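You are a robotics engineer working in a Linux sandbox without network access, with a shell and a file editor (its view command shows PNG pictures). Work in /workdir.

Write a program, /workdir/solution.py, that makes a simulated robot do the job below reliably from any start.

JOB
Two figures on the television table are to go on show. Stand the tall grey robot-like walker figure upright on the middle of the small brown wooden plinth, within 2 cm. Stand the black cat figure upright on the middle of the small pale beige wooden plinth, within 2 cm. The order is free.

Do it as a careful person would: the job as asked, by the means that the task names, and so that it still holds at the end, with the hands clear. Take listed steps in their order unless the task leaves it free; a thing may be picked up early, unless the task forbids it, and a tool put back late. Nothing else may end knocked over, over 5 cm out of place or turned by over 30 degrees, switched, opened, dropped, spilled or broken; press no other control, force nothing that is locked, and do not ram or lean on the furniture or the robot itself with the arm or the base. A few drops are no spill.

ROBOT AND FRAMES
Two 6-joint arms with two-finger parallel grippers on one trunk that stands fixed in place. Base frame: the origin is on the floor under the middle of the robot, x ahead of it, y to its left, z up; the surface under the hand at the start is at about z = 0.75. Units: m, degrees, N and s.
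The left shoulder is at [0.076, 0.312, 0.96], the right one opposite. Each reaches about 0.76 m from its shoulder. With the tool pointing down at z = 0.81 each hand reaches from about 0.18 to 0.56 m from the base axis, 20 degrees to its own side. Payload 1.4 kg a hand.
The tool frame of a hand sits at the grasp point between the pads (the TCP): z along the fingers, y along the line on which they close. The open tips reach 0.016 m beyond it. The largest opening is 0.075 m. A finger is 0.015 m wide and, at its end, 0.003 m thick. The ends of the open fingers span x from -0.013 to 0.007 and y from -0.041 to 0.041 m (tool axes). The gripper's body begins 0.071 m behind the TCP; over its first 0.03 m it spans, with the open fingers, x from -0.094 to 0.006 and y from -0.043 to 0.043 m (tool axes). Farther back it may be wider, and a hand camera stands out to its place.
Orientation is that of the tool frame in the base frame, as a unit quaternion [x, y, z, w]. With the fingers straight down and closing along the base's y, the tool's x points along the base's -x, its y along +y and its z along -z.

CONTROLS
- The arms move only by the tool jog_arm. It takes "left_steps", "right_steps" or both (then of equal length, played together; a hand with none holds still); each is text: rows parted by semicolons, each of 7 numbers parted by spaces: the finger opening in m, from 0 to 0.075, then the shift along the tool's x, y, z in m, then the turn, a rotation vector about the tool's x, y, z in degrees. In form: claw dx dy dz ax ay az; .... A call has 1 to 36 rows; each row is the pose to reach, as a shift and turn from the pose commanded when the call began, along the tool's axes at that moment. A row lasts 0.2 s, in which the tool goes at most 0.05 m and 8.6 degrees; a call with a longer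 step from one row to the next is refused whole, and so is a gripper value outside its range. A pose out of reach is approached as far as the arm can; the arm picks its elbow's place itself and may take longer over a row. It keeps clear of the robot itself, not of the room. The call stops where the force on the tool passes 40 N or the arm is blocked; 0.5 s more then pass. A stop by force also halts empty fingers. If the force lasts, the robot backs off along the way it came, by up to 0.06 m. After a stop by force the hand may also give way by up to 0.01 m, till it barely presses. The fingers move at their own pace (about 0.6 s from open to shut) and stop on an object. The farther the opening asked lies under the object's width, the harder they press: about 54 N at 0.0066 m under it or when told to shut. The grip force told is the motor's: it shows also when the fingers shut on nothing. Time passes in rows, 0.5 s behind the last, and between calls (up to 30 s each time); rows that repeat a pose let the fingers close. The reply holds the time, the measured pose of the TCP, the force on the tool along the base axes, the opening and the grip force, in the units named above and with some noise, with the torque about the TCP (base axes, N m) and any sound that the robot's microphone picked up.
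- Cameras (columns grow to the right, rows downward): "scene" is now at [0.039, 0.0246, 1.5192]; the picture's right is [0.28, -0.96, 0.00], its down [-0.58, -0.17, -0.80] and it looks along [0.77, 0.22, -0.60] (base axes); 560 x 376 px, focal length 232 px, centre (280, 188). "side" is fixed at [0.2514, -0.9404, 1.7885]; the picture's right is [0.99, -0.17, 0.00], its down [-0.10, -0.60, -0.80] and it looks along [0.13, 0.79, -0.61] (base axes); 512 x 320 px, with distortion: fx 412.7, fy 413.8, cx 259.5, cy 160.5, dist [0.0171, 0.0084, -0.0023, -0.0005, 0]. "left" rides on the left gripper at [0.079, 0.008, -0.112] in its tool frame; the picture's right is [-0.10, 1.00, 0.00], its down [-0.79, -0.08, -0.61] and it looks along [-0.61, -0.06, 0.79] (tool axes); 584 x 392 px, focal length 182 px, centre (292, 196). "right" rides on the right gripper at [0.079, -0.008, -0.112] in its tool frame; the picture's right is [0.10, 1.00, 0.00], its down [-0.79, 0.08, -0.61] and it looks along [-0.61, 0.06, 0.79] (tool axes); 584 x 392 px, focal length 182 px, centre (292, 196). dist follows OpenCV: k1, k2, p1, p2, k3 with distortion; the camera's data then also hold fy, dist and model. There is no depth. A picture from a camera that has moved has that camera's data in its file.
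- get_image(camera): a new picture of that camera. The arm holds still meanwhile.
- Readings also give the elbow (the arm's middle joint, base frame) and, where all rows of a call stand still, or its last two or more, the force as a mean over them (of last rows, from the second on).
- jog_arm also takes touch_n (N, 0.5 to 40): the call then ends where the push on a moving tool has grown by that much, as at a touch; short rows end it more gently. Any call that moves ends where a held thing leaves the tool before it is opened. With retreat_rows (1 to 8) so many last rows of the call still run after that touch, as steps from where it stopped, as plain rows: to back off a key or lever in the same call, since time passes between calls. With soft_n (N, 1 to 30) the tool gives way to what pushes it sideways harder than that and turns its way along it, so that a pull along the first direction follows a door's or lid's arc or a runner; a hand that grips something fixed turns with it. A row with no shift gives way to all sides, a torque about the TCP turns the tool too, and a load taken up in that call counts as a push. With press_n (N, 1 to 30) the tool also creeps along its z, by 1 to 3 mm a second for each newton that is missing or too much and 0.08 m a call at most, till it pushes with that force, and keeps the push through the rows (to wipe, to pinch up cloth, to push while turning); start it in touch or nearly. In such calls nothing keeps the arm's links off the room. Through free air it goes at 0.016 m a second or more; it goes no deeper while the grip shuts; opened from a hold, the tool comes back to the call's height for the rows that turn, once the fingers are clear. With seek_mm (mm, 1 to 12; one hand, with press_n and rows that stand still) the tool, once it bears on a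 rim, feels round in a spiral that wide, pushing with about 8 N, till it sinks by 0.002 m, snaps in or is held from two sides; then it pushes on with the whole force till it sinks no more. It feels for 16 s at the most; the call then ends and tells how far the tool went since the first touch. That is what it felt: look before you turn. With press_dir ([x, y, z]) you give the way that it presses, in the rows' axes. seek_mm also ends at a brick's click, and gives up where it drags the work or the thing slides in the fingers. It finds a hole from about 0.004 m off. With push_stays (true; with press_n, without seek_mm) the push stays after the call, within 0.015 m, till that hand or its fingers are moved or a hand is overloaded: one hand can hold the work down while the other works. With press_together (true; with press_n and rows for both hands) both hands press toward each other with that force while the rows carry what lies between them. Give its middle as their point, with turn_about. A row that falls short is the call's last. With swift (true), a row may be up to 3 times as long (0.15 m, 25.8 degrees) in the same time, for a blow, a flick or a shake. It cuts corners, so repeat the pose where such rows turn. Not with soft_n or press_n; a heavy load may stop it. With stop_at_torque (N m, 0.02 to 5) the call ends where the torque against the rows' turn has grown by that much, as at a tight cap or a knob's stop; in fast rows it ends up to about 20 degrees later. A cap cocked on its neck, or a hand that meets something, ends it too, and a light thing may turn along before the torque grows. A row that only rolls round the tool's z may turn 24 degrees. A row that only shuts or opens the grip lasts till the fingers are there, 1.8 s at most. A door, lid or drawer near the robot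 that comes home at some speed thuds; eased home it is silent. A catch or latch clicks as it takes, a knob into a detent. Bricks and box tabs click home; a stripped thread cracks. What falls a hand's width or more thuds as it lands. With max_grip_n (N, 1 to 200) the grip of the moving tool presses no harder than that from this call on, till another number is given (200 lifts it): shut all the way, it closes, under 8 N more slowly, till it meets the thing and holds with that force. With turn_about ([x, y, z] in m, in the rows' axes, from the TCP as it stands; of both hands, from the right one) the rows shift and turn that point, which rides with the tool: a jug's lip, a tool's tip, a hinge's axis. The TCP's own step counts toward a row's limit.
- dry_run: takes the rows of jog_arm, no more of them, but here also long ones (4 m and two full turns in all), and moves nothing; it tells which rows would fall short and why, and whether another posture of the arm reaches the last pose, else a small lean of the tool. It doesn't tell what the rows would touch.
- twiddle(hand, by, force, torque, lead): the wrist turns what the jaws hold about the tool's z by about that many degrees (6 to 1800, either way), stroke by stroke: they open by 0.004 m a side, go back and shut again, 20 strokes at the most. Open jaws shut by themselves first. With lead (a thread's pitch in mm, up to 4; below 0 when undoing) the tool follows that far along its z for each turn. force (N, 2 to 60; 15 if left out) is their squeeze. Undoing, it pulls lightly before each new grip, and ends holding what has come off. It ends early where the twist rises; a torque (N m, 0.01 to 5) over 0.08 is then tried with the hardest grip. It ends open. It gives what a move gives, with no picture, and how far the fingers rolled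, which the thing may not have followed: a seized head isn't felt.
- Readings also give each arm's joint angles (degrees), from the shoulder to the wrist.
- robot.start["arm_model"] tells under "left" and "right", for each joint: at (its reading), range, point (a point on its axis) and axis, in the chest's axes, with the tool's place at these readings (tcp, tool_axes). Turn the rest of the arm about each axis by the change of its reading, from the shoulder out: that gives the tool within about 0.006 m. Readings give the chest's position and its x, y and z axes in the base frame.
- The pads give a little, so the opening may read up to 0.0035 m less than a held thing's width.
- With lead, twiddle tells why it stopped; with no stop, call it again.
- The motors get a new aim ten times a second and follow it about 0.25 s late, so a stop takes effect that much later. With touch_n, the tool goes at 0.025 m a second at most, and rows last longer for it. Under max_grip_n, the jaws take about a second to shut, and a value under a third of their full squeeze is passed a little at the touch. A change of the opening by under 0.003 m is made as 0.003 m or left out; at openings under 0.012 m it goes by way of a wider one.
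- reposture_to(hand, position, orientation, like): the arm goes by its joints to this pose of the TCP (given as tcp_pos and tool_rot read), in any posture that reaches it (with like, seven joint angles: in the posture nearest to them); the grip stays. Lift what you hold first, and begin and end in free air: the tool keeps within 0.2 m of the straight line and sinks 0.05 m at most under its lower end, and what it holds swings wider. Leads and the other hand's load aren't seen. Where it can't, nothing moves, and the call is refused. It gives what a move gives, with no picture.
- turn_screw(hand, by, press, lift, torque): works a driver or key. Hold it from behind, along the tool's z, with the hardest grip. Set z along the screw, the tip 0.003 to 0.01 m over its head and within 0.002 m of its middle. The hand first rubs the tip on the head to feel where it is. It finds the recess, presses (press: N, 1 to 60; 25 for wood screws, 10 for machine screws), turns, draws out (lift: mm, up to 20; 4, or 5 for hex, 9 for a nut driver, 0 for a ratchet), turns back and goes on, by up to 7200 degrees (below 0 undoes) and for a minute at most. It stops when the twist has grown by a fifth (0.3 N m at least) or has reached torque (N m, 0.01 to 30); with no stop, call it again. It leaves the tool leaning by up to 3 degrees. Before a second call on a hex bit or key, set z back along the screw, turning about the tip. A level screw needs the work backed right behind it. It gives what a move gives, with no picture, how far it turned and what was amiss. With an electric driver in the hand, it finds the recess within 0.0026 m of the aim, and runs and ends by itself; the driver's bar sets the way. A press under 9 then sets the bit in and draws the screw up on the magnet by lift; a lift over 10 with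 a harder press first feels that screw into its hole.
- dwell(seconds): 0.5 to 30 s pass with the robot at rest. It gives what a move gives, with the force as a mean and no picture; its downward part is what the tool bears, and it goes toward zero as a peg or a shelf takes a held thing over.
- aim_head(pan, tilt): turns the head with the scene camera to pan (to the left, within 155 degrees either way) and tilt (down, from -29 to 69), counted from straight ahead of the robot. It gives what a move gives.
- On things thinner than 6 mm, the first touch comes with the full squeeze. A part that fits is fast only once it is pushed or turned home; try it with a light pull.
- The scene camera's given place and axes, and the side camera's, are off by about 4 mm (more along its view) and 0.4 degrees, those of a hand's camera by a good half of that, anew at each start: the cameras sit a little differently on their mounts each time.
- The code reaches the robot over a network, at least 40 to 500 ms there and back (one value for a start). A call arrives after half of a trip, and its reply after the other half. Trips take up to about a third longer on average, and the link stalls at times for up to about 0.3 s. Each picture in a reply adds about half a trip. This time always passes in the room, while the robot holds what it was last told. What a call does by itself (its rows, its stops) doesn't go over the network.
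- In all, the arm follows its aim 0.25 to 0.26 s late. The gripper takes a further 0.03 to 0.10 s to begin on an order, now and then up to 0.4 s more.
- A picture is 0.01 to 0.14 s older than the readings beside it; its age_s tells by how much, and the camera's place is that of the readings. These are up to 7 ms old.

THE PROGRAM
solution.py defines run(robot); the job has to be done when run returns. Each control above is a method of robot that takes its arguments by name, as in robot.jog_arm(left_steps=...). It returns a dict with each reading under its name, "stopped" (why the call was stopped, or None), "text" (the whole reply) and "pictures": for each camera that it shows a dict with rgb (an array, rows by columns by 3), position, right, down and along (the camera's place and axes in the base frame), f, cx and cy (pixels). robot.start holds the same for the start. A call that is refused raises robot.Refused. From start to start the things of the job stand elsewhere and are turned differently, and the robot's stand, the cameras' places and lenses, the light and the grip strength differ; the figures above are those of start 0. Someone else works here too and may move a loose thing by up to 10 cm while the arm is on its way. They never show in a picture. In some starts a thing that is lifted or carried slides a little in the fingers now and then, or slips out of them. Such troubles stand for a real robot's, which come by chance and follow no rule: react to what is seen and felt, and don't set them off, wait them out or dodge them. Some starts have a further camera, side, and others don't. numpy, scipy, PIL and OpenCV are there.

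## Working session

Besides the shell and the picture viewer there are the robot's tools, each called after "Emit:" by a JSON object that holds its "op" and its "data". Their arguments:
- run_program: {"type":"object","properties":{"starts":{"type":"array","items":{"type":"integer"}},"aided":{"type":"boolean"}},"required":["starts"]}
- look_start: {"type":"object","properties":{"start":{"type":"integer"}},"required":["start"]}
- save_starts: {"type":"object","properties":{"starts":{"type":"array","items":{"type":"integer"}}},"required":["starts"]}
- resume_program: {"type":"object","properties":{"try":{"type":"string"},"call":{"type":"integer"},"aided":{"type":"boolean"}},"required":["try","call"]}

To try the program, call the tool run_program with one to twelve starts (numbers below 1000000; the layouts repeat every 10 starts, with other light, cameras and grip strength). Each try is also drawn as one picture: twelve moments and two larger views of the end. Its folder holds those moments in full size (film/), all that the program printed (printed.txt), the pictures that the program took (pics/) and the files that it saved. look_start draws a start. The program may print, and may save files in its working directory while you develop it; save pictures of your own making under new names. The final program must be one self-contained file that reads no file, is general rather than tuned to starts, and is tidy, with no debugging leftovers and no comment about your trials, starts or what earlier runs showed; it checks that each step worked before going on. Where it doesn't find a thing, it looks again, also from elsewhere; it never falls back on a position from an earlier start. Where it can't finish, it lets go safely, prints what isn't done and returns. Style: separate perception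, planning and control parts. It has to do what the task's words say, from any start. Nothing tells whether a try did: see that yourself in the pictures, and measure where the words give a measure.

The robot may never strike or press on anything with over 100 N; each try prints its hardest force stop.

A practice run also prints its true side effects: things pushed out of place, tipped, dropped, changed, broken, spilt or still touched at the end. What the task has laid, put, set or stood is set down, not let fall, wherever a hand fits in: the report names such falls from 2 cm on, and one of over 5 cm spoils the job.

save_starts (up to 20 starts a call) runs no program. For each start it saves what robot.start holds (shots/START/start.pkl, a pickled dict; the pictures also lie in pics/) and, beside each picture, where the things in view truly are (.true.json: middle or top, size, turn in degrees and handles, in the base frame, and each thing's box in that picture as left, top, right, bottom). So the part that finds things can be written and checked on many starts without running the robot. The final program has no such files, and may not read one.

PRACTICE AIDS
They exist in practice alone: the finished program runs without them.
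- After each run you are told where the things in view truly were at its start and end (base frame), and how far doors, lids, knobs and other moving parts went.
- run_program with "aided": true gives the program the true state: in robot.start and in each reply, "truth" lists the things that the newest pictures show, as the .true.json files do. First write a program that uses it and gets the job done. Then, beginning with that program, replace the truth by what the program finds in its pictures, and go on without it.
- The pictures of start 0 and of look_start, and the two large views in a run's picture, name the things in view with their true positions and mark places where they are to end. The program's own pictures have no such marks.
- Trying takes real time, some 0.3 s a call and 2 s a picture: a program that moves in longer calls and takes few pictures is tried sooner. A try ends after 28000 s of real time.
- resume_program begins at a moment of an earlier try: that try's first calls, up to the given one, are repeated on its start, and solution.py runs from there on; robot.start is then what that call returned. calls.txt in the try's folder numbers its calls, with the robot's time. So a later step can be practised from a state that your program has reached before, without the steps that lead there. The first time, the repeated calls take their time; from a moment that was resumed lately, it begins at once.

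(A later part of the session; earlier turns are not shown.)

Emit:
{"op": "run_program", "data": {"starts": [130,131,132,133,134,135,136,137,138,139]}}

```text
start 130: the program ran to its end; ended at 170 s after 126 calls; force stops 0; side effects: none; picture: runs/042_start130/film.png
truly, at the start (base frame, m): walker figure middle [0.69, 0.145, 1.049], turned -100.0 degrees; plinth middle [0.42, 0.3, 0.966], turned 0.0 degrees; cat figure middle [0.566, 0.108, 1.032], turned 70.0 degrees; plinth middle [0.453, 0.077, 0.966], turned -15.0 degrees; sticky note pad middle [0.325, -0.41, 0.753], turned -70.0 degrees; disc mailer middle [0.455, -0.49, 0.756], turned 2.0 degrees; sticky note pad middle [0.322, -0.52, 0.753], turned -115.0 degrees; remote control power key middle [0.514, -0.077, 0.976], slid to -0.0 (shut 0.0, open 0.003); remote control input key middle [0.551, -0.084, 0.976], slid to -0.0 (shut 0.0, open 0.003); remote control middle [0.585, -0.09, 0.963], turned 80.0 degrees; remote control louder key middle [0.585, -0.09, 0.976], slid to -0.0 (shut 0.0, open 0.003); tent card middle [0.525, 0.43, 0.978], turned -35.0 degrees; tent card middle [0.437, 0.69, 0.987], turned -35.0 degrees; remote control quieter key middle [0.619, -0.096, 0.976], slid to -0.0 (shut 0.0, open 0.003); audio mixer mic pan knob middle [0.408, -0.63, 0.791], turned to 135.0 degrees (shut 0.0, open 270.0); audio mixer mic bass knob middle [0.433, -0.63, 0.794], turned to 135.0 degrees (shut 0.0, open 270.0)
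truly, at the end (base frame, m): walker figure middle [0.424, 0.301, 1.071], turned -84.0 degrees; plinth middle [0.42, 0.3, 0.966], turned 0.0 degrees; cat figure middle [0.458, 0.078, 1.054], turned 45.0 degrees; plinth middle [0.453, 0.077, 0.966], turned -15.0 degrees; tent card middle [0.525, 0.43, 0.978], turned -35.0 degrees; tent card middle [0.437, 0.69, 0.987], turned -35.0 degrees; television middle [0.643, 0.68, 1.266], turned -70.0 degrees
truly, parts that move: remote control power key slides from 0 (shut) to 3 (open) mm: -0 at the start, -0 to -0 on the way, -0 at the end; remote control input key slides from 0 (shut) to 3 (open) mm: -0 at the start, -0 to -0 on the way, -0 at the end; remote control louder key slides from 0 (shut) to 3 (open) mm: -0 at the start, -0 to -0 on the way, -0 at the end; remote control quieter key slides from 0 (shut) to 3 (open) mm: -0 at the start, -0 to -0 on the way, -0 at the end; audio mixer mic pan knob turns from 0 (shut) to 270 (open) degrees: 135 at the start, 135 to 135 on the way, 135 at the end; audio mixer mic bass knob turns from 0 (shut) to 270 (open) degrees: 135 at the start, 135 to 135 on the way, 135 at the end; audio mixer mic level knob turns from 0 (shut) to 270 (open) degrees: 0 at the start, 0 to 0 on the way, 0 at the end; audio mixer mic treble knob turns from 0 (shut) to 270 (open) degrees: 135 at the start, 135 to 135 on the way, 135 at the end

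start 131: the program ran to its end; ended at 140 s after 129 calls; force stops 0; side effects: none; picture: runs/042_start131/film.png
truly, at the start (base frame, m): walker figure middle [0.69, -0.055, 1.049], turned -100.0 degrees; plinth middle [0.42, 0.1, 0.966], turned 0.0 degrees; cat figure middle [0.562, -0.116, 1.032], turned 118.0 degrees; plinth middle [0.395, -0.114, 0.966], turned 17.0 degrees; tent card middle [0.437, 0.49, 0.987], turned -35.0 degrees; tent card middle [0.525, 0.23, 0.978], turned -35.0 degrees; sticky note pad middle [0.325, -0.61, 0.753], turned -70.0 degrees; walker figure middle [0.398, 0.649, 1.059], turned -70.0 degrees; remote control input key middle [0.551, -0.284, 0.976], slid to -0.0 (shut 0.0, open 0.003); remote control louder key middle [0.585, -0.29, 0.976], slid to -0.0 (shut 0.0, open 0.003); sticky note pad middle [0.322, -0.72, 0.753], turned -115.0 degrees; remote control middle [0.585, -0.29, 0.963], turned 80.0 degrees; remote control quieter key middle [0.619, -0.296, 0.976], slid to -0.0 (shut 0.0, open 0.003); disc mailer middle [0.455, -0.69, 0.756], turned 2.0 degrees; television middle [0.643, 0.48, 1.266], turned -70.0 degrees
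truly, at the end (base frame, m): walker figure middle [0.423, 0.101, 1.071], turned -100.0 degrees; plinth middle [0.42, 0.1, 0.966], turned 0.0 degrees; cat figure middle [0.398, -0.107, 1.054], turned 127.0 degrees; plinth middle [0.395, -0.114, 0.966], turned 17.0 degrees; tent card middle [0.437, 0.49, 0.987], turned -35.0 degrees; walker figure middle [0.398, 0.649, 1.059], turned -70.0 degrees; television middle [0.643, 0.48, 1.266], turned -70.0 degrees; remote control power key middle [0.514, -0.277, 0.976], slid to -0.0 (shut 0.0, open 0.003); remote control input key middle [0.551, -0.284, 0.976], slid to -0.0 (shut 0.0, open 0.003); tent card middle [0.525, 0.23, 0.978], turned -35.0 degrees; remote control louder key middle [0.585, -0.29, 0.976], slid to -0.0 (shut 0.0, open 0.003); remote control middle [0.585, -0.29, 0.963], turned 80.0 degrees; remote control quieter key middle [0.619, -0.296, 0.976], slid to -0.0 (shut 0.0, open 0.003)
truly, parts that move: remote control input key slides from 0 (shut) to 3 (open) mm: -0 at the start, -0 to -0 on the way, -0 at the end; remote control louder key slides from 0 (shut) to 3 (open) mm: -0 at the start, -0 to -0 on the way, -0 at the end; remote control quieter key slides from 0 (shut) to 3 (open) mm: -0 at the start, -0 to -0 on the way, -0 at the end; television speaker volume knob turns from 0 (shut) to 270 (open) degrees: 135 at the start, 135 to 135 on the way, 135 at the end; remote control power key slides from 0 (shut) to 3 (open) mm: -0 at the start, -0 to -0 on the way, -0 at the end; television power key slides from 0 (shut) to 3 (open) mm: -0 at the start, -0 to -0 on the way, -0 at the end

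start 132: the program ran to its end; ended at 136 s after 114 calls; force stops 0; side effects: none; picture: runs/042_start132/film.png
truly, at the start (base frame, m): walker figure middle [0.69, 0.045, 1.049], turned -100.0 degrees; plinth middle [0.42, 0.2, 0.966], turned 0.0 degrees; cat figure middle [0.577, 0.001, 1.032], turned -127.0 degrees; plinth middle [0.466, 0.01, 0.966], turned -114.0 degrees; sticky note pad middle [0.325, -0.51, 0.753], turned -70.0 degrees; disc mailer middle [0.455, -0.59, 0.756], turned 2.0 degrees; tent card middle [0.437, 0.59, 0.987], turned -35.0 degrees; sticky note pad middle [0.322, -0.62, 0.753], turned -115.0 degrees; remote control power key middle [0.514, -0.177, 0.976], slid to -0.0 (shut 0.0, open 0.003); remote control input key middle [0.551, -0.184, 0.976], slid to -0.0 (shut 0.0, open 0.003); remote control middle [0.585, -0.19, 0.963], turned 80.0 degrees; remote control louder key middle [0.585, -0.19, 0.976], slid to -0.0 (shut 0.0, open 0.003); tent card middle [0.525, 0.33, 0.978], turned -35.0 degrees; remote control quieter key middle [0.619, -0.196, 0.976], slid to -0.0 (shut 0.0, open 0.003); walker figure middle [0.398, 0.749, 1.059], turned -70.0 degrees; audio mixer mic pan knob middle [0.408, -0.73, 0.791], turned to 135.0 degrees (shut 0.0, open 270.0)
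truly, at the end (base frame, m): walker figure middle [0.424, 0.197, 1.071], turned -83.0 degrees; plinth middle [0.42, 0.2, 0.966], turned 0.0 degrees; cat figure middle [0.465, 0.009, 1.054], turned -117.0 degrees; plinth middle [0.466, 0.01, 0.966], turned -113.0 degrees; tent card middle [0.437, 0.59, 0.987], turned -35.0 degrees; tent card middle [0.525, 0.33, 0.978], turned -35.0 degrees; walker figure middle [0.398, 0.749, 1.059], turned -70.0 degrees; television middle [0.643, 0.58, 1.266], turned -70.0 degrees; remote control power key middle [0.514, -0.177, 0.976], slid to -0.0 (shut 0.0, open 0.003)
truly, parts that move: remote control power key slides from 0 (shut) to 3 (open) mm: -0 at the start, -0 to -0 on the way, -0 at the end; remote control input key slides from 0 (shut) to 3 (open) mm: -0 at the start, -0 to -0 on the way, -0 at the end; remote control louder key slides from 0 (shut) to 3 (open) mm: -0 at the start, -0 to -0 on the way, -0 at the end; remote control quieter key slides from 0 (shut) to 3 (open) mm: -0 at the start, -0 to -0 on the way, -0 at the end; audio mixer mic pan knob turns from 0 (shut) to 270 (open) degrees: 135 at the start, 135 to 135 on the way, 135 at the end; audio mixer mic bass knob turns from 0 (shut) to 270 (open) degrees: 135 at the start, 135 to 135 on the way, 135 at the end; audio mixer mic treble knob turns from 0 (shut) to 270 (open) degrees: 135 at the start, 135 to 135 on the way, 135 at the end; television speaker volume knob turns from 0 (shut) to 270 (open) degrees: 135 at the start, 135 to 135 on the way, 135 at the end

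start 133: the program ran to its end; ended at 182 s after 149 calls; force stops 0; side effects: none; picture: runs/042_start133/film.png
truly, at the start (base frame, m): walker figure middle [0.69, 0.095, 1.049], turned -100.0 degrees; plinth middle [0.42, 0.25, 0.966], turned 0.0 degrees; cat figure middle [0.536, 0.022, 1.032], turned -82.0 degrees; plinth middle [0.419, 0.063, 0.966], turned 84.0 degrees; sticky note pad middle [0.325, -0.46, 0.753], turned -70.0 degrees; remote control power key middle [0.514, -0.127, 0.976], slid to -0.0 (shut 0.0, open 0.003); remote control input key middle [0.551, -0.134, 0.976], slid to -0.0 (shut 0.0, open 0.003); remote control middle [0.585, -0.14, 0.963], turned 80.0 degrees; remote control louder key middle [0.585, -0.14, 0.976], slid to -0.0 (shut 0.0, open 0.003); tent card middle [0.437, 0.64, 0.987], turned -35.0 degrees; disc mailer middle [0.455, -0.54, 0.756], turned 2.0 degrees; remote control quieter key middle [0.619, -0.146, 0.976], slid to -0.0 (shut 0.0, open 0.003); tent card middle [0.525, 0.38, 0.978], turned -35.0 degrees; sticky note pad middle [0.322, -0.57, 0.753], turned -115.0 degrees; walker figure middle [0.398, 0.799, 1.059], turned -70.0 degrees; audio mixer mic pan knob middle [0.408, -0.68, 0.791], turned to 135.0 degrees (shut 0.0, open 270.0)
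truly, at the end (base frame, m): walker figure middle [0.424, 0.251, 1.071], turned -85.0 degrees; plinth middle [0.42, 0.25, 0.966], turned 0.0 degrees; cat figure middle [0.424, 0.058, 1.054], turned -59.0 degrees; plinth middle [0.419, 0.063, 0.966], turned 84.0 degrees; tent card middle [0.437, 0.64, 0.987], turned -35.0 degrees; tent card middle [0.525, 0.38, 0.978], turned -35.0 degrees; television middle [0.643, 0.63, 1.266], turned -70.0 degrees; walker figure middle [0.398, 0.799, 1.059], turned -70.0 degrees
truly, parts that move: remote control power key slides from 0 (shut) to 3 (open) mm: -0 at the start, -0 to -0 on the way, -0 at the end; remote control input key slides from 0 (shut) to 3 (open) mm: -0 at the start, -0 to -0 on the way, -0 at the end; remote control louder key slides from 0 (shut) to 3 (open) mm: -0 at the start, -0 to -0 on the way, -0 at the end; remote control quieter key slides from 0 (shut) to 3 (open) mm: -0 at the start, -0 to -0 on the way, -0 at the end; audio mixer mic pan knob turns from 0 (shut) to 270 (open) degrees: 135 at the start, 135 to 135 on the way, 135 at the end; audio mixer mic bass knob turns from 0 (shut) to 270 (open) degrees: 135 at the start, 135 to 135 on the way, 135 at the end; television speaker volume knob turns from 0 (shut) to 270 (open) degrees: 135 at the start, 135 to 135 on the way, 135 at the end; television power key slides from 0 (shut) to 3 (open) mm: -0 at the start, -0 to -0 on the way, -0 at the end
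Setback: the fingers don't hold the walker.

start 134: the program ran to its end; ended at 141 s after 124 calls; force stops 0; side effects: none; picture: runs/042_start134/film.png
truly, at the start (base frame, m): walker figure middle [0.69, 0.045, 1.049], turned -100.0 degrees; plinth middle [0.42, 0.2, 0.966], turned 0.0 degrees; cat figure middle [0.488, -0.085, 1.032], turned 147.0 degrees; plinth middle [0.433, 0.015, 0.966], turned -1.0 degrees; sticky note pad middle [0.325, -0.51, 0.753], turned -70.0 degrees; disc mailer middle [0.455, -0.59, 0.756], turned 2.0 degrees; tent card middle [0.437, 0.59, 0.987], turned -35.0 degrees; sticky note pad middle [0.322, -0.62, 0.753], turned -115.0 degrees; remote control power key middle [0.514, -0.177, 0.976], slid to -0.0 (shut 0.0, open 0.003); remote control input key middle [0.551, -0.184, 0.976], slid to -0.0 (shut 0.0, open 0.003); remote control middle [0.585, -0.19, 0.963], turned 80.0 degrees; remote control louder key middle [0.585, -0.19, 0.976], slid to -0.0 (shut 0.0, open 0.003); tent card middle [0.525, 0.33, 0.978], turned -35.0 degrees; walker figure middle [0.398, 0.749, 1.059], turned -70.0 degrees; remote control quieter key middle [0.619, -0.196, 0.976], slid to -0.0 (shut 0.0, open 0.003); audio mixer mic pan knob middle [0.408, -0.73, 0.791], turned to 135.0 degrees (shut 0.0, open 270.0)
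truly, at the end (base frame, m): walker figure middle [0.426, 0.199, 1.071], turned -95.0 degrees; plinth middle [0.42, 0.2, 0.966], turned 0.0 degrees; cat figure middle [0.432, 0.018, 1.054], turned 160.0 degrees; plinth middle [0.433, 0.015, 0.966], turned -1.0 degrees; tent card middle [0.437, 0.59, 0.987], turned -35.0 degrees; tent card middle [0.525, 0.33, 0.978], turned -35.0 degrees; walker figure middle [0.398, 0.749, 1.059], turned -70.0 degrees; television middle [0.643, 0.58, 1.266], turned -70.0 degrees
truly, parts that move: remote control power key slides from 0 (shut) to 3 (open) mm: -0 at the start, -0 to -0 on the way, -0 at the end; remote control input key slides from 0 (shut) to 3 (open) mm: -0 at the start, -0 to -0 on the way, -0 at the end; remote control louder key slides from 0 (shut) to 3 (open) mm: -0 at the start, -0 to -0 on the way, -0 at the end; remote control quieter key slides from 0 (shut) to 3 (open) mm: -0 at the start, -0 to -0 on the way, -0 at the end; audio mixer mic pan knob turns from 0 (shut) to 270 (open) degrees: 135 at the start, 135 to 135 on the way, 135 at the end; audio mixer mic bass knob turns from 0 (shut) to 270 (open) degrees: 135 at the start, 135 to 135 on the way, 135 at the end; audio mixer mic treble knob turns from 0 (shut) to 270 (open) degrees: 135 at the start, 135 to 135 on the way, 135 at the end; television speaker volume knob turns from 0 (shut) to 270 (open) degrees: 135 at the start, 135 to 135 on the way, 135 at the end

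start 135: the program ran to its end; ended at 142 s after 130 calls; force stops 0; side effects: none; picture: runs/042_start135/film.png
truly, at the start (base frame, m): walker figure middle [0.69, 0.045, 1.049], turned -100.0 degrees; plinth middle [0.42, 0.2, 0.966], turned 0.0 degrees; cat figure middle [0.555, 0.007, 1.032], turned 178.0 degrees; plinth middle [0.459, 0.008, 0.966], turned 64.0 degrees; sticky note pad middle [0.325, -0.51, 0.753], turned -70.0 degrees; disc mailer middle [0.455, -0.59, 0.756], turned 2.0 degrees; tent card middle [0.437, 0.59, 0.987], turned -35.0 degrees; sticky note pad middle [0.322, -0.62, 0.753], turned -115.0 degrees; remote control power key middle [0.514, -0.177, 0.976], slid to -0.0 (shut 0.0, open 0.003); remote control input key middle [0.551, -0.184, 0.976], slid to -0.0 (shut 0.0, open 0.003); remote control middle [0.585, -0.19, 0.963], turned 80.0 degrees; remote control louder key middle [0.585, -0.19, 0.976], slid to -0.0 (shut 0.0, open 0.003); walker figure middle [0.398, 0.749, 1.059], turned -70.0 degrees; tent card middle [0.525, 0.33, 0.978], turned -35.0 degrees; remote control quieter key middle [0.619, -0.196, 0.976], slid to -0.0 (shut 0.0, open 0.003); audio mixer mic bass knob middle [0.433, -0.73, 0.794], turned to 135.0 degrees (shut 0.0, open 270.0)
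truly, at the end (base frame, m): walker figure middle [0.421, 0.2, 1.071], turned -83.0 degrees; plinth middle [0.42, 0.2, 0.966], turned 0.0 degrees; cat figure middle [0.455, 0.011, 1.054], turned -179.0 degrees; plinth middle [0.459, 0.008, 0.966], turned 64.0 degrees; tent card middle [0.437, 0.59, 0.987], turned -35.0 degrees; tent card middle [0.525, 0.33, 0.978], turned -35.0 degrees; walker figure middle [0.398, 0.749, 1.059], turned -70.0 degrees; television middle [0.643, 0.58, 1.266], turned -70.0 degrees
truly, parts that move: remote control power key slides from 0 (shut) to 3 (open) mm: -0 at the start, -0 to -0 on the way, -0 at the end; remote control input key slides from 0 (shut) to 3 (open) mm: -0 at the start, -0 to -0 on the way, -0 at the end; remote control louder key slides from 0 (shut) to 3 (open) mm: -0 at the start, -0 to -0 on the way, -0 at the end; remote control quieter key slides from 0 (shut) to 3 (open) mm: -0 at the start, -0 to -0 on the way, -0 at the end; audio mixer mic bass knob turns from 0 (shut) to 270 (open) degrees: 135 at the start, 135 to 135 on the way, 135 at the end; audio mixer mic treble knob turns from 0 (shut) to 270 (open) degrees: 135 at the start, 135 to 135 on the way, 135 at the end; audio mixer mic gain knob turns from 0 (shut) to 270 (open) degrees: 0 at the start, 0 to 0 on the way, 0 at the end; television speaker volume knob turns from 0 (shut) to 270 (open) degrees: 135 at the start, 135 to 135 on the way, 135 at the end

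start 136: the program ran to its end; ended at 256 s after 171 calls; force stops 0; side effects: none; picture: runs/042_start136/film.png
truly, at the start (base frame, m): walker figure middle [0.702, 0.008, 1.049], turned -2.0 degrees; plinth middle [0.42, 0.2, 0.966], turned 0.0 degrees; cat figure middle [0.559, -0.078, 1.032], turned 159.0 degrees; plinth middle [0.446, 0.023, 0.966], turned 34.0 degrees; sticky note pad middle [0.325, -0.51, 0.753], turned -70.0 degrees; disc mailer middle [0.455, -0.59, 0.756], turned 2.0 degrees; tent card middle [0.437, 0.59, 0.987], turned -35.0 degrees; sticky note pad middle [0.322, -0.62, 0.753], turned -115.0 degrees; remote control power key middle [0.514, -0.177, 0.976], slid to -0.0 (shut 0.0, open 0.003); remote control input key middle [0.551, -0.184, 0.976], slid to -0.0 (shut 0.0, open 0.003); remote control middle [0.585, -0.19, 0.963], turned 80.0 degrees; remote control louder key middle [0.585, -0.19, 0.976], slid to -0.0 (shut 0.0, open 0.003); tent card middle [0.525, 0.33, 0.978], turned -35.0 degrees; walker figure middle [0.398, 0.749, 1.059], turned -70.0 degrees; audio mixer mic level knob middle [0.383, -0.73, 0.788], turned to 0.0 degrees (shut 0.0, open 270.0); audio mixer mic pan knob middle [0.408, -0.73, 0.791], turned to 135.0 degrees (shut 0.0, open 270.0)
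truly, at the end (base frame, m): walker figure middle [0.419, 0.2, 1.071], turned 3.0 degrees; plinth middle [0.42, 0.2, 0.966], turned 0.0 degrees; cat figure middle [0.448, 0.02, 1.054], turned -132.0 degrees; plinth middle [0.446, 0.023, 0.966], turned 34.0 degrees; tent card middle [0.437, 0.59, 0.987], turned -35.0 degrees; tent card middle [0.525, 0.33, 0.978], turned -35.0 degrees; walker figure middle [0.398, 0.749, 1.059], turned -70.0 degrees; television middle [0.643, 0.58, 1.266], turned -70.0 degrees
truly, parts that move: remote control power key slides from 0 (shut) to 3 (open) mm: -0 at the start, -0 to -0 on the way, -0 at the end; remote control input key slides from 0 (shut) to 3 (open) mm: -0 at the start, -0 to -0 on the way, -0 at the end; remote control louder key slides from 0 (shut) to 3 (open) mm: -0 at the start, -0 to -0 on the way, -0 at the end; audio mixer mic level knob turns from 0 (shut) to 270 (open) degrees: 0 at the start, 0 to 0 on the way, 0 at the end; audio mixer mic pan knob turns from 0 (shut) to 270 (open) degrees: 135 at the start, 135 to 135 on the way, 135 at the end; audio mixer mic bass knob turns from 0 (shut) to 270 (open) degrees: 135 at the start, 135 to 135 on the way, 135 at the end; remote control quieter key slides from 0 (shut) to 3 (open) mm: -0 at the start, -0 to -0 on the way, -0 at the end; television speaker volume knob turns from 0 (shut) to 270 (open) degrees: 135 at the start, 135 to 135 on the way, 135 at the end
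Setback: the cat has slid in the fingers.

start 137: the program ran to its end; ended at 239 s after 209 calls; force stops 0; side effects: none; picture: runs/042_start137/film.png
truly, at the start (base frame, m): walker figure middle [0.69, -0.055, 1.049], turned -100.0 degrees; plinth middle [0.42, 0.1, 0.966], turned 0.0 degrees; cat figure middle [0.531, -0.09, 1.032], turned 1.0 degrees; plinth middle [0.428, -0.124, 0.966], turned 17.0 degrees; tent card middle [0.437, 0.49, 0.987], turned -35.0 degrees; tent card middle [0.525, 0.23, 0.978], turned -35.0 degrees; sticky note pad middle [0.325, -0.61, 0.753], turned -70.0 degrees; remote control power key middle [0.514, -0.277, 0.976], slid to -0.0 (shut 0.0, open 0.003); walker figure middle [0.398, 0.649, 1.059], turned -70.0 degrees; remote control input key middle [0.551, -0.284, 0.976], slid to -0.0 (shut 0.0, open 0.003); sticky note pad middle [0.322, -0.72, 0.753], turned -115.0 degrees; remote control louder key middle [0.585, -0.29, 0.976], slid to -0.0 (shut 0.0, open 0.003); remote control middle [0.585, -0.29, 0.963], turned 80.0 degrees; disc mailer middle [0.455, -0.69, 0.756], turned 2.0 degrees; remote control quieter key middle [0.619, -0.296, 0.976], slid to -0.0 (shut 0.0, open 0.003); television middle [0.643, 0.48, 1.266], turned -70.0 degrees
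truly, at the end (base frame, m): walker figure middle [0.424, 0.101, 1.071], turned -111.0 degrees; plinth middle [0.42, 0.1, 0.966], turned 0.0 degrees; cat figure middle [0.426, -0.118, 1.054], turned 19.0 degrees; plinth middle [0.427, -0.125, 0.966], turned 18.0 degrees; tent card middle [0.437, 0.49, 0.987], turned -35.0 degrees; walker figure middle [0.398, 0.649, 1.059], turned -70.0 degrees; television middle [0.643, 0.48, 1.266], turned -70.0 degrees; remote control power key middle [0.514, -0.277, 0.976], slid to -0.0 (shut 0.0, open 0.003); remote control input key middle [0.551, -0.284, 0.976], slid to -0.0 (shut 0.0, open 0.003); tent card middle [0.525, 0.23, 0.978], turned -35.0 degrees; remote control louder key middle [0.585, -0.29, 0.976], slid to -0.0 (shut 0.0, open 0.003); remote control middle [0.585, -0.29, 0.963], turned 80.0 degrees
truly, parts that move: remote control power key slides from 0 (shut) to 3 (open) mm: -0 at the start, -0 to -0 on the way, -0 at the end; remote control input key slides from 0 (shut) to 3 (open) mm: -0 at the start, -0 to -0 on the way, -0 at the end; remote control louder key slides from 0 (shut) to 3 (open) mm: -0 at the start, -0 to -0 on the way, -0 at the end; remote control quieter key slides from 0 (shut) to 3 (open) mm: -0 at the start, -0 to -0 on the way, -0 at the end; television speaker volume knob turns from 0 (shut) to 270 (open) degrees: 135 at the start, 135 to 135 on the way, 135 at the end; television power key slides from 0 (shut) to 3 (open) mm: -0 at the start, -0 to -0 on the way, -0 at the end
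Setback: the cat has slid in the fingers.
Setback: the cat has slid in the fingers.

start 138: the program ran to its end; ended at 144 s after 113 calls; force stops 0; side effects: none; picture: runs/042_start138/film.png
truly, at the start (base frame, m): walker figure middle [0.69, -0.055, 1.049], turned -100.0 degrees; plinth middle [0.42, 0.1, 0.966], turned 0.0 degrees; cat figure middle [0.562, -0.104, 1.032], turned 144.0 degrees; plinth middle [0.413, -0.113, 0.966], turned -20.0 degrees; tent card middle [0.437, 0.49, 0.987], turned -35.0 degrees; tent card middle [0.525, 0.23, 0.978], turned -35.0 degrees; sticky note pad middle [0.325, -0.61, 0.753], turned -70.0 degrees; remote control power key middle [0.514, -0.277, 0.976], slid to -0.0 (shut 0.0, open 0.003); walker figure middle [0.398, 0.649, 1.059], turned -70.0 degrees; remote control input key middle [0.551, -0.284, 0.976], slid to -0.0 (shut 0.0, open 0.003); sticky note pad middle [0.322, -0.72, 0.753], turned -115.0 degrees; remote control louder key middle [0.585, -0.29, 0.976], slid to -0.0 (shut 0.0, open 0.003); remote control middle [0.585, -0.29, 0.963], turned 80.0 degrees; disc mailer middle [0.455, -0.69, 0.756], turned 2.0 degrees; remote control quieter key middle [0.619, -0.296, 0.976], slid to -0.0 (shut 0.0, open 0.003); television middle [0.643, 0.48, 1.266], turned -70.0 degrees
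truly, at the end (base frame, m): walker figure middle [0.422, 0.099, 1.071], turned -100.0 degrees; plinth middle [0.42, 0.1, 0.966], turned 0.0 degrees; cat figure middle [0.416, -0.11, 1.054], turned 148.0 degrees; plinth middle [0.413, -0.113, 0.966], turned -20.0 degrees; tent card middle [0.437, 0.49, 0.987], turned -35.0 degrees; walker figure middle [0.398, 0.649, 1.059], turned -70.0 degrees; television middle [0.643, 0.48, 1.266], turned -70.0 degrees; remote control power key middle [0.514, -0.277, 0.976], slid to -0.0 (shut 0.0, open 0.003); tent card middle [0.525, 0.23, 0.978], turned -35.0 degrees; remote control input key middle [0.551, -0.284, 0.976], slid to -0.0 (shut 0.0, open 0.003); remote control louder key middle [0.585, -0.29, 0.976], slid to -0.0 (shut 0.0, open 0.003); remote control middle [0.585, -0.29, 0.963], turned 80.0 degrees
truly, parts that move: remote control power key slides from 0 (shut) to 3 (open) mm: -0 at the start, -0 to -0 on the way, -0 at the end; remote control input key slides from 0 (shut) to 3 (open) mm: -0 at the start, -0 to -0 on the way, -0 at the end; remote control louder key slides from 0 (shut) to 3 (open) mm: -0 at the start, -0 to -0 on the way, -0 at the end; remote control quieter key slides from 0 (shut) to 3 (open) mm: -0 at the start, -0 to -0 on the way, -0 at the end; television speaker volume knob turns from 0 (shut) to 270 (open) degrees: 135 at the start, 135 to 135 on the way, 135 at the end; television power key slides from 0 (shut) to 3 (open) mm: -0 at the start, -0 to -0 on the way, -0 at the end

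start 139: the program ran to its end; ended at 153 s after 123 calls; force stops 0; side effects: none; picture: runs/042_start139/film.png
truly, at the start (base frame, m): walker figure middle [0.69, 0.045, 1.049], turned -100.0 degrees; plinth middle [0.42, 0.2, 0.966], turned 0.0 degrees; cat figure middle [0.611, -0.089, 1.032], turned -3.0 degrees; plinth middle [0.428, 0.015, 0.966], turned -39.0 degrees; sticky note pad middle [0.325, -0.51, 0.753], turned -70.0 degrees; disc mailer middle [0.455, -0.59, 0.756], turned 2.0 degrees; tent card middle [0.437, 0.59, 0.987], turned -35.0 degrees; sticky note pad middle [0.322, -0.62, 0.753], turned -115.0 degrees; remote control power key middle [0.514, -0.177, 0.976], slid to -0.0 (shut 0.0, open 0.003); remote control input key middle [0.551, -0.184, 0.976], slid to -0.0 (shut 0.0, open 0.003); remote control middle [0.585, -0.19, 0.963], turned 80.0 degrees; remote control louder key middle [0.585, -0.19, 0.976], slid to -0.0 (shut 0.0, open 0.003); tent card middle [0.525, 0.33, 0.978], turned -35.0 degrees; walker figure middle [0.398, 0.749, 1.059], turned -70.0 degrees; remote control quieter key middle [0.619, -0.196, 0.976], slid to -0.0 (shut 0.0, open 0.003); audio mixer mic level knob middle [0.383, -0.73, 0.788], turned to 0.0 degrees (shut 0.0, open 270.0)
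truly, at the end (base frame, m): walker figure middle [0.424, 0.198, 1.071], turned -96.0 degrees; plinth middle [0.42, 0.2, 0.966], turned 0.0 degrees; cat figure middle [0.428, 0.02, 1.054], turned 33.0 degrees; plinth middle [0.428, 0.015, 0.966], turned -39.0 degrees; tent card middle [0.437, 0.59, 0.987], turned -35.0 degrees; tent card middle [0.525, 0.33, 0.978], turned -35.0 degrees; walker figure middle [0.398, 0.749, 1.059], turned -70.0 degrees; television middle [0.643, 0.58, 1.266], turned -70.0 degrees; remote control power key middle [0.514, -0.177, 0.976], slid to -0.0 (shut 0.0, open 0.003); remote control input key middle [0.551, -0.184, 0.976], slid to -0.0 (shut 0.0, open 0.003)
truly, parts that move: remote control power key slides from 0 (shut) to 3 (open) mm: -0 at the start, -0 to -0 on the way, -0 at the end; remote control input key slides from 0 (shut) to 3 (open) mm: -0 at the start, -0 to -0 on the way, -0 at the end; remote control louder key slides from 0 (shut) to 3 (open) mm: -0 at the start, -0 to -0 on the way, -0 at the end; remote control quieter key slides from 0 (shut) to 3 (open) mm: -0 at the start, -0 to -0 on the way, -0 at the end; audio mixer mic level knob turns from 0 (shut) to 270 (open) degrees: 0 at the start, 0 to 0 on the way, 0 at the end; audio mixer mic pan knob turns from 0 (shut) to 270 (open) degrees: 135 at the start, 135 to 135 on the way, 135 at the end; audio mixer mic bass knob turns from 0 (shut) to 270 (open) degrees: 135 at the start, 135 to 135 on the way, 135 at the end; television speaker volume knob turns from 0 (shut) to 270 (open) degrees: 135 at the start, 135 to 135 on the way, 135 at the end
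```

```bash
cd /workdir; cmp solution.py runs/042_start137/solution.py && echo same; for s in 133 136 137; do echo $s; cat runs/042_start$s/printed.txt; grep -iv "jog_arm$\|get_image$\|aim_head$\|reposture_to$" runs/042_start$s/calls.txt | cut -c1-200; done
```

```text
same
133
Setback: the fingers don't hold the walker.
136
Setback: the cat has slid in the fingers.
137
Setback: the cat has slid in the fingers.
Setback: the cat has slid in the fingers.
```

View /workdir/runs/042_start133/film.png

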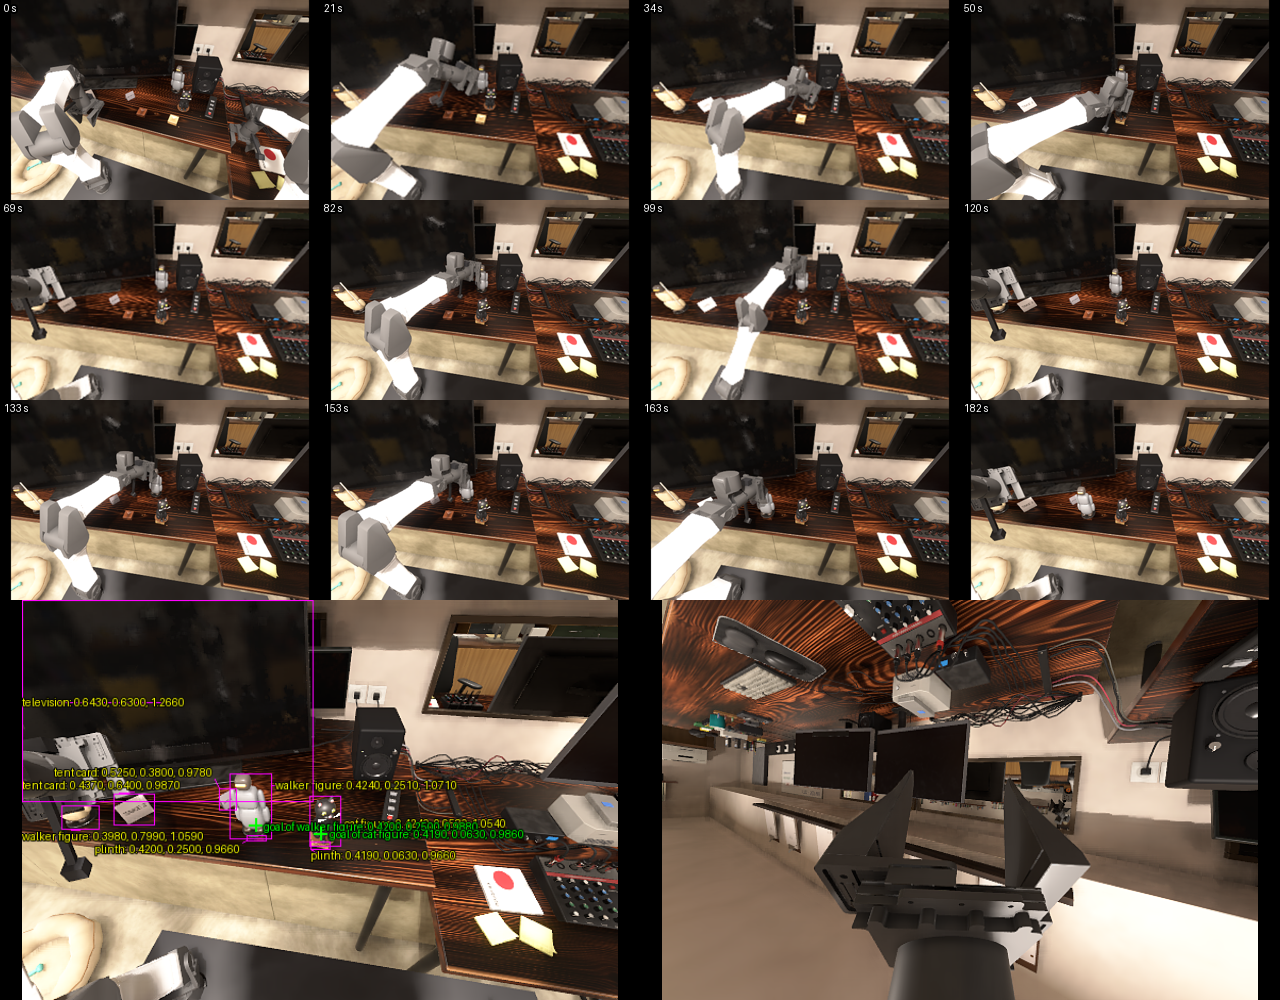

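View /workdir/runs/042_start137/film.png

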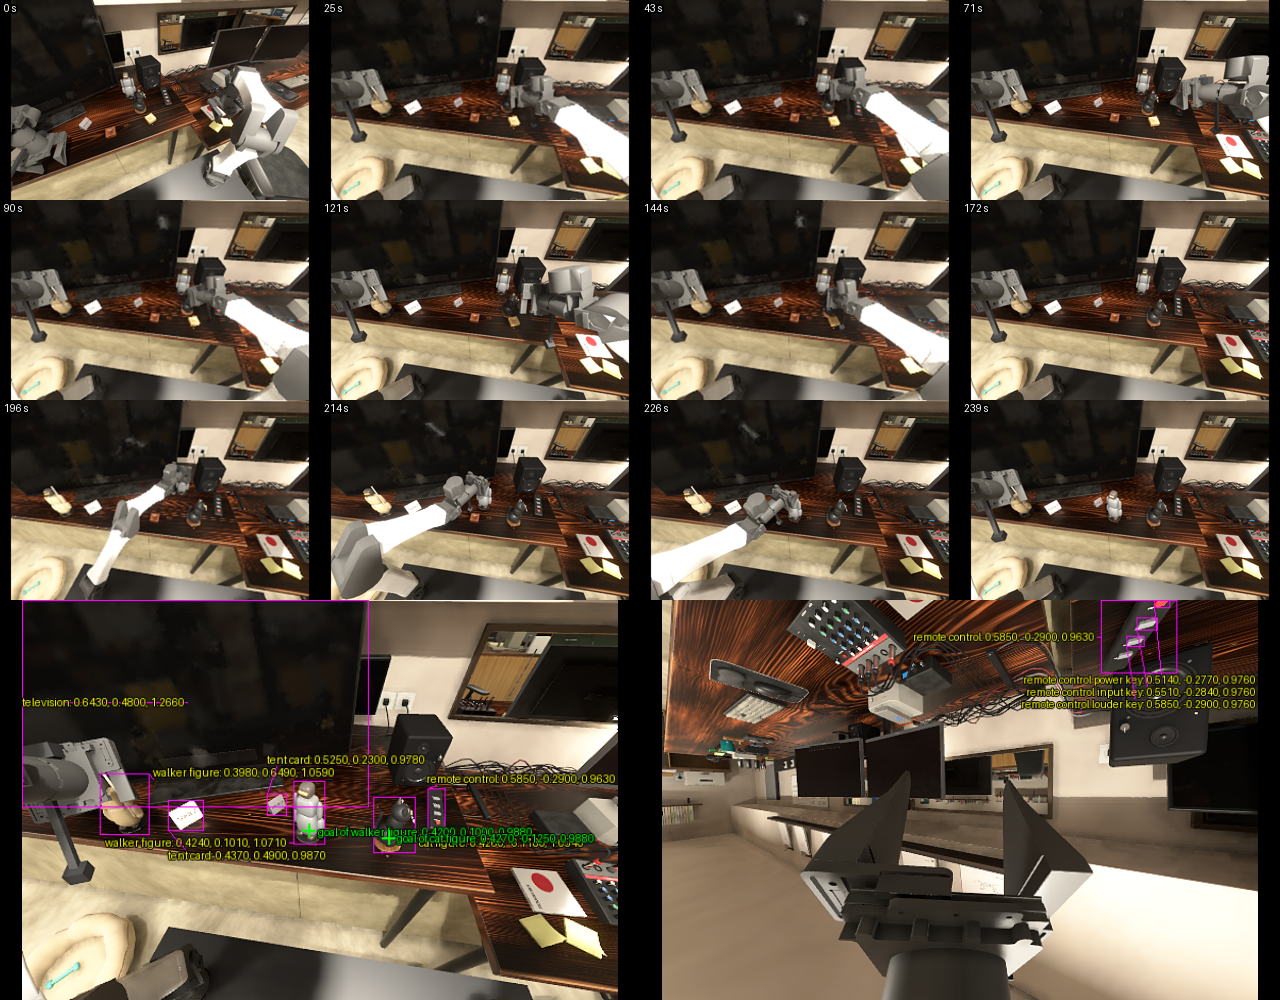

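```bash
cd /workdir && wc -l solution.py && python3 -c "import ast;ast.parse(open('solution.py').read());print('parses')" && ls dev/old | tail -5 && ls -d dev/old/src_042* && grep -nE "open\(|pickle|truth|imwrite|np\.(load|save)" solution.py; ls -d */*042* 2>/dev/null | head -20; find . -name 'solution*.py' -exec md5sum {} + 2>/dev/null | sort | grep "$(md5sum solution.py | cut -d' ' -f1)"
```

```text
1429 solution.py
parses
src_017b
src_021
src_038
src_041
src_042
dev/old/src_042
runs/042_start130
runs/042_start131
runs/042_start132
runs/042_start133
runs/042_start134
runs/042_start135
runs/042_start136
runs/042_start137
runs/042_start138
runs/042_start139
0e289f1ba90bc8eda9395be39d325f44  ./runs/042_start130/solution.py
0e289f1ba90bc8eda9395be39d325f44  ./runs/042_start131/solution.py
0e289f1ba90bc8eda9395be39d325f44  ./runs/042_start132/solution.py
0e289f1ba90bc8eda9395be39d325f44  ./runs/042_start133/solution.py
0e289f1ba90bc8eda9395be39d325f44  ./runs/042_start134/solution.py
0e289f1ba90bc8eda9395be39d325f44  ./runs/042_start135/solution.py
0e289f1ba90bc8eda9395be39d325f44  ./runs/042_start136/solution.py
0e289f1ba90bc8eda9395be39d325f44  ./runs/042_start137/solution.py
0e289f1ba90bc8eda9395be39d325f44  ./runs/042_start138/solution.py
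0e289f1ba90bc8eda9395be39d325f44  ./runs/042_start139/solution.py
0e289f1ba90bc8eda9395be39d325f44  ./solution.py
```

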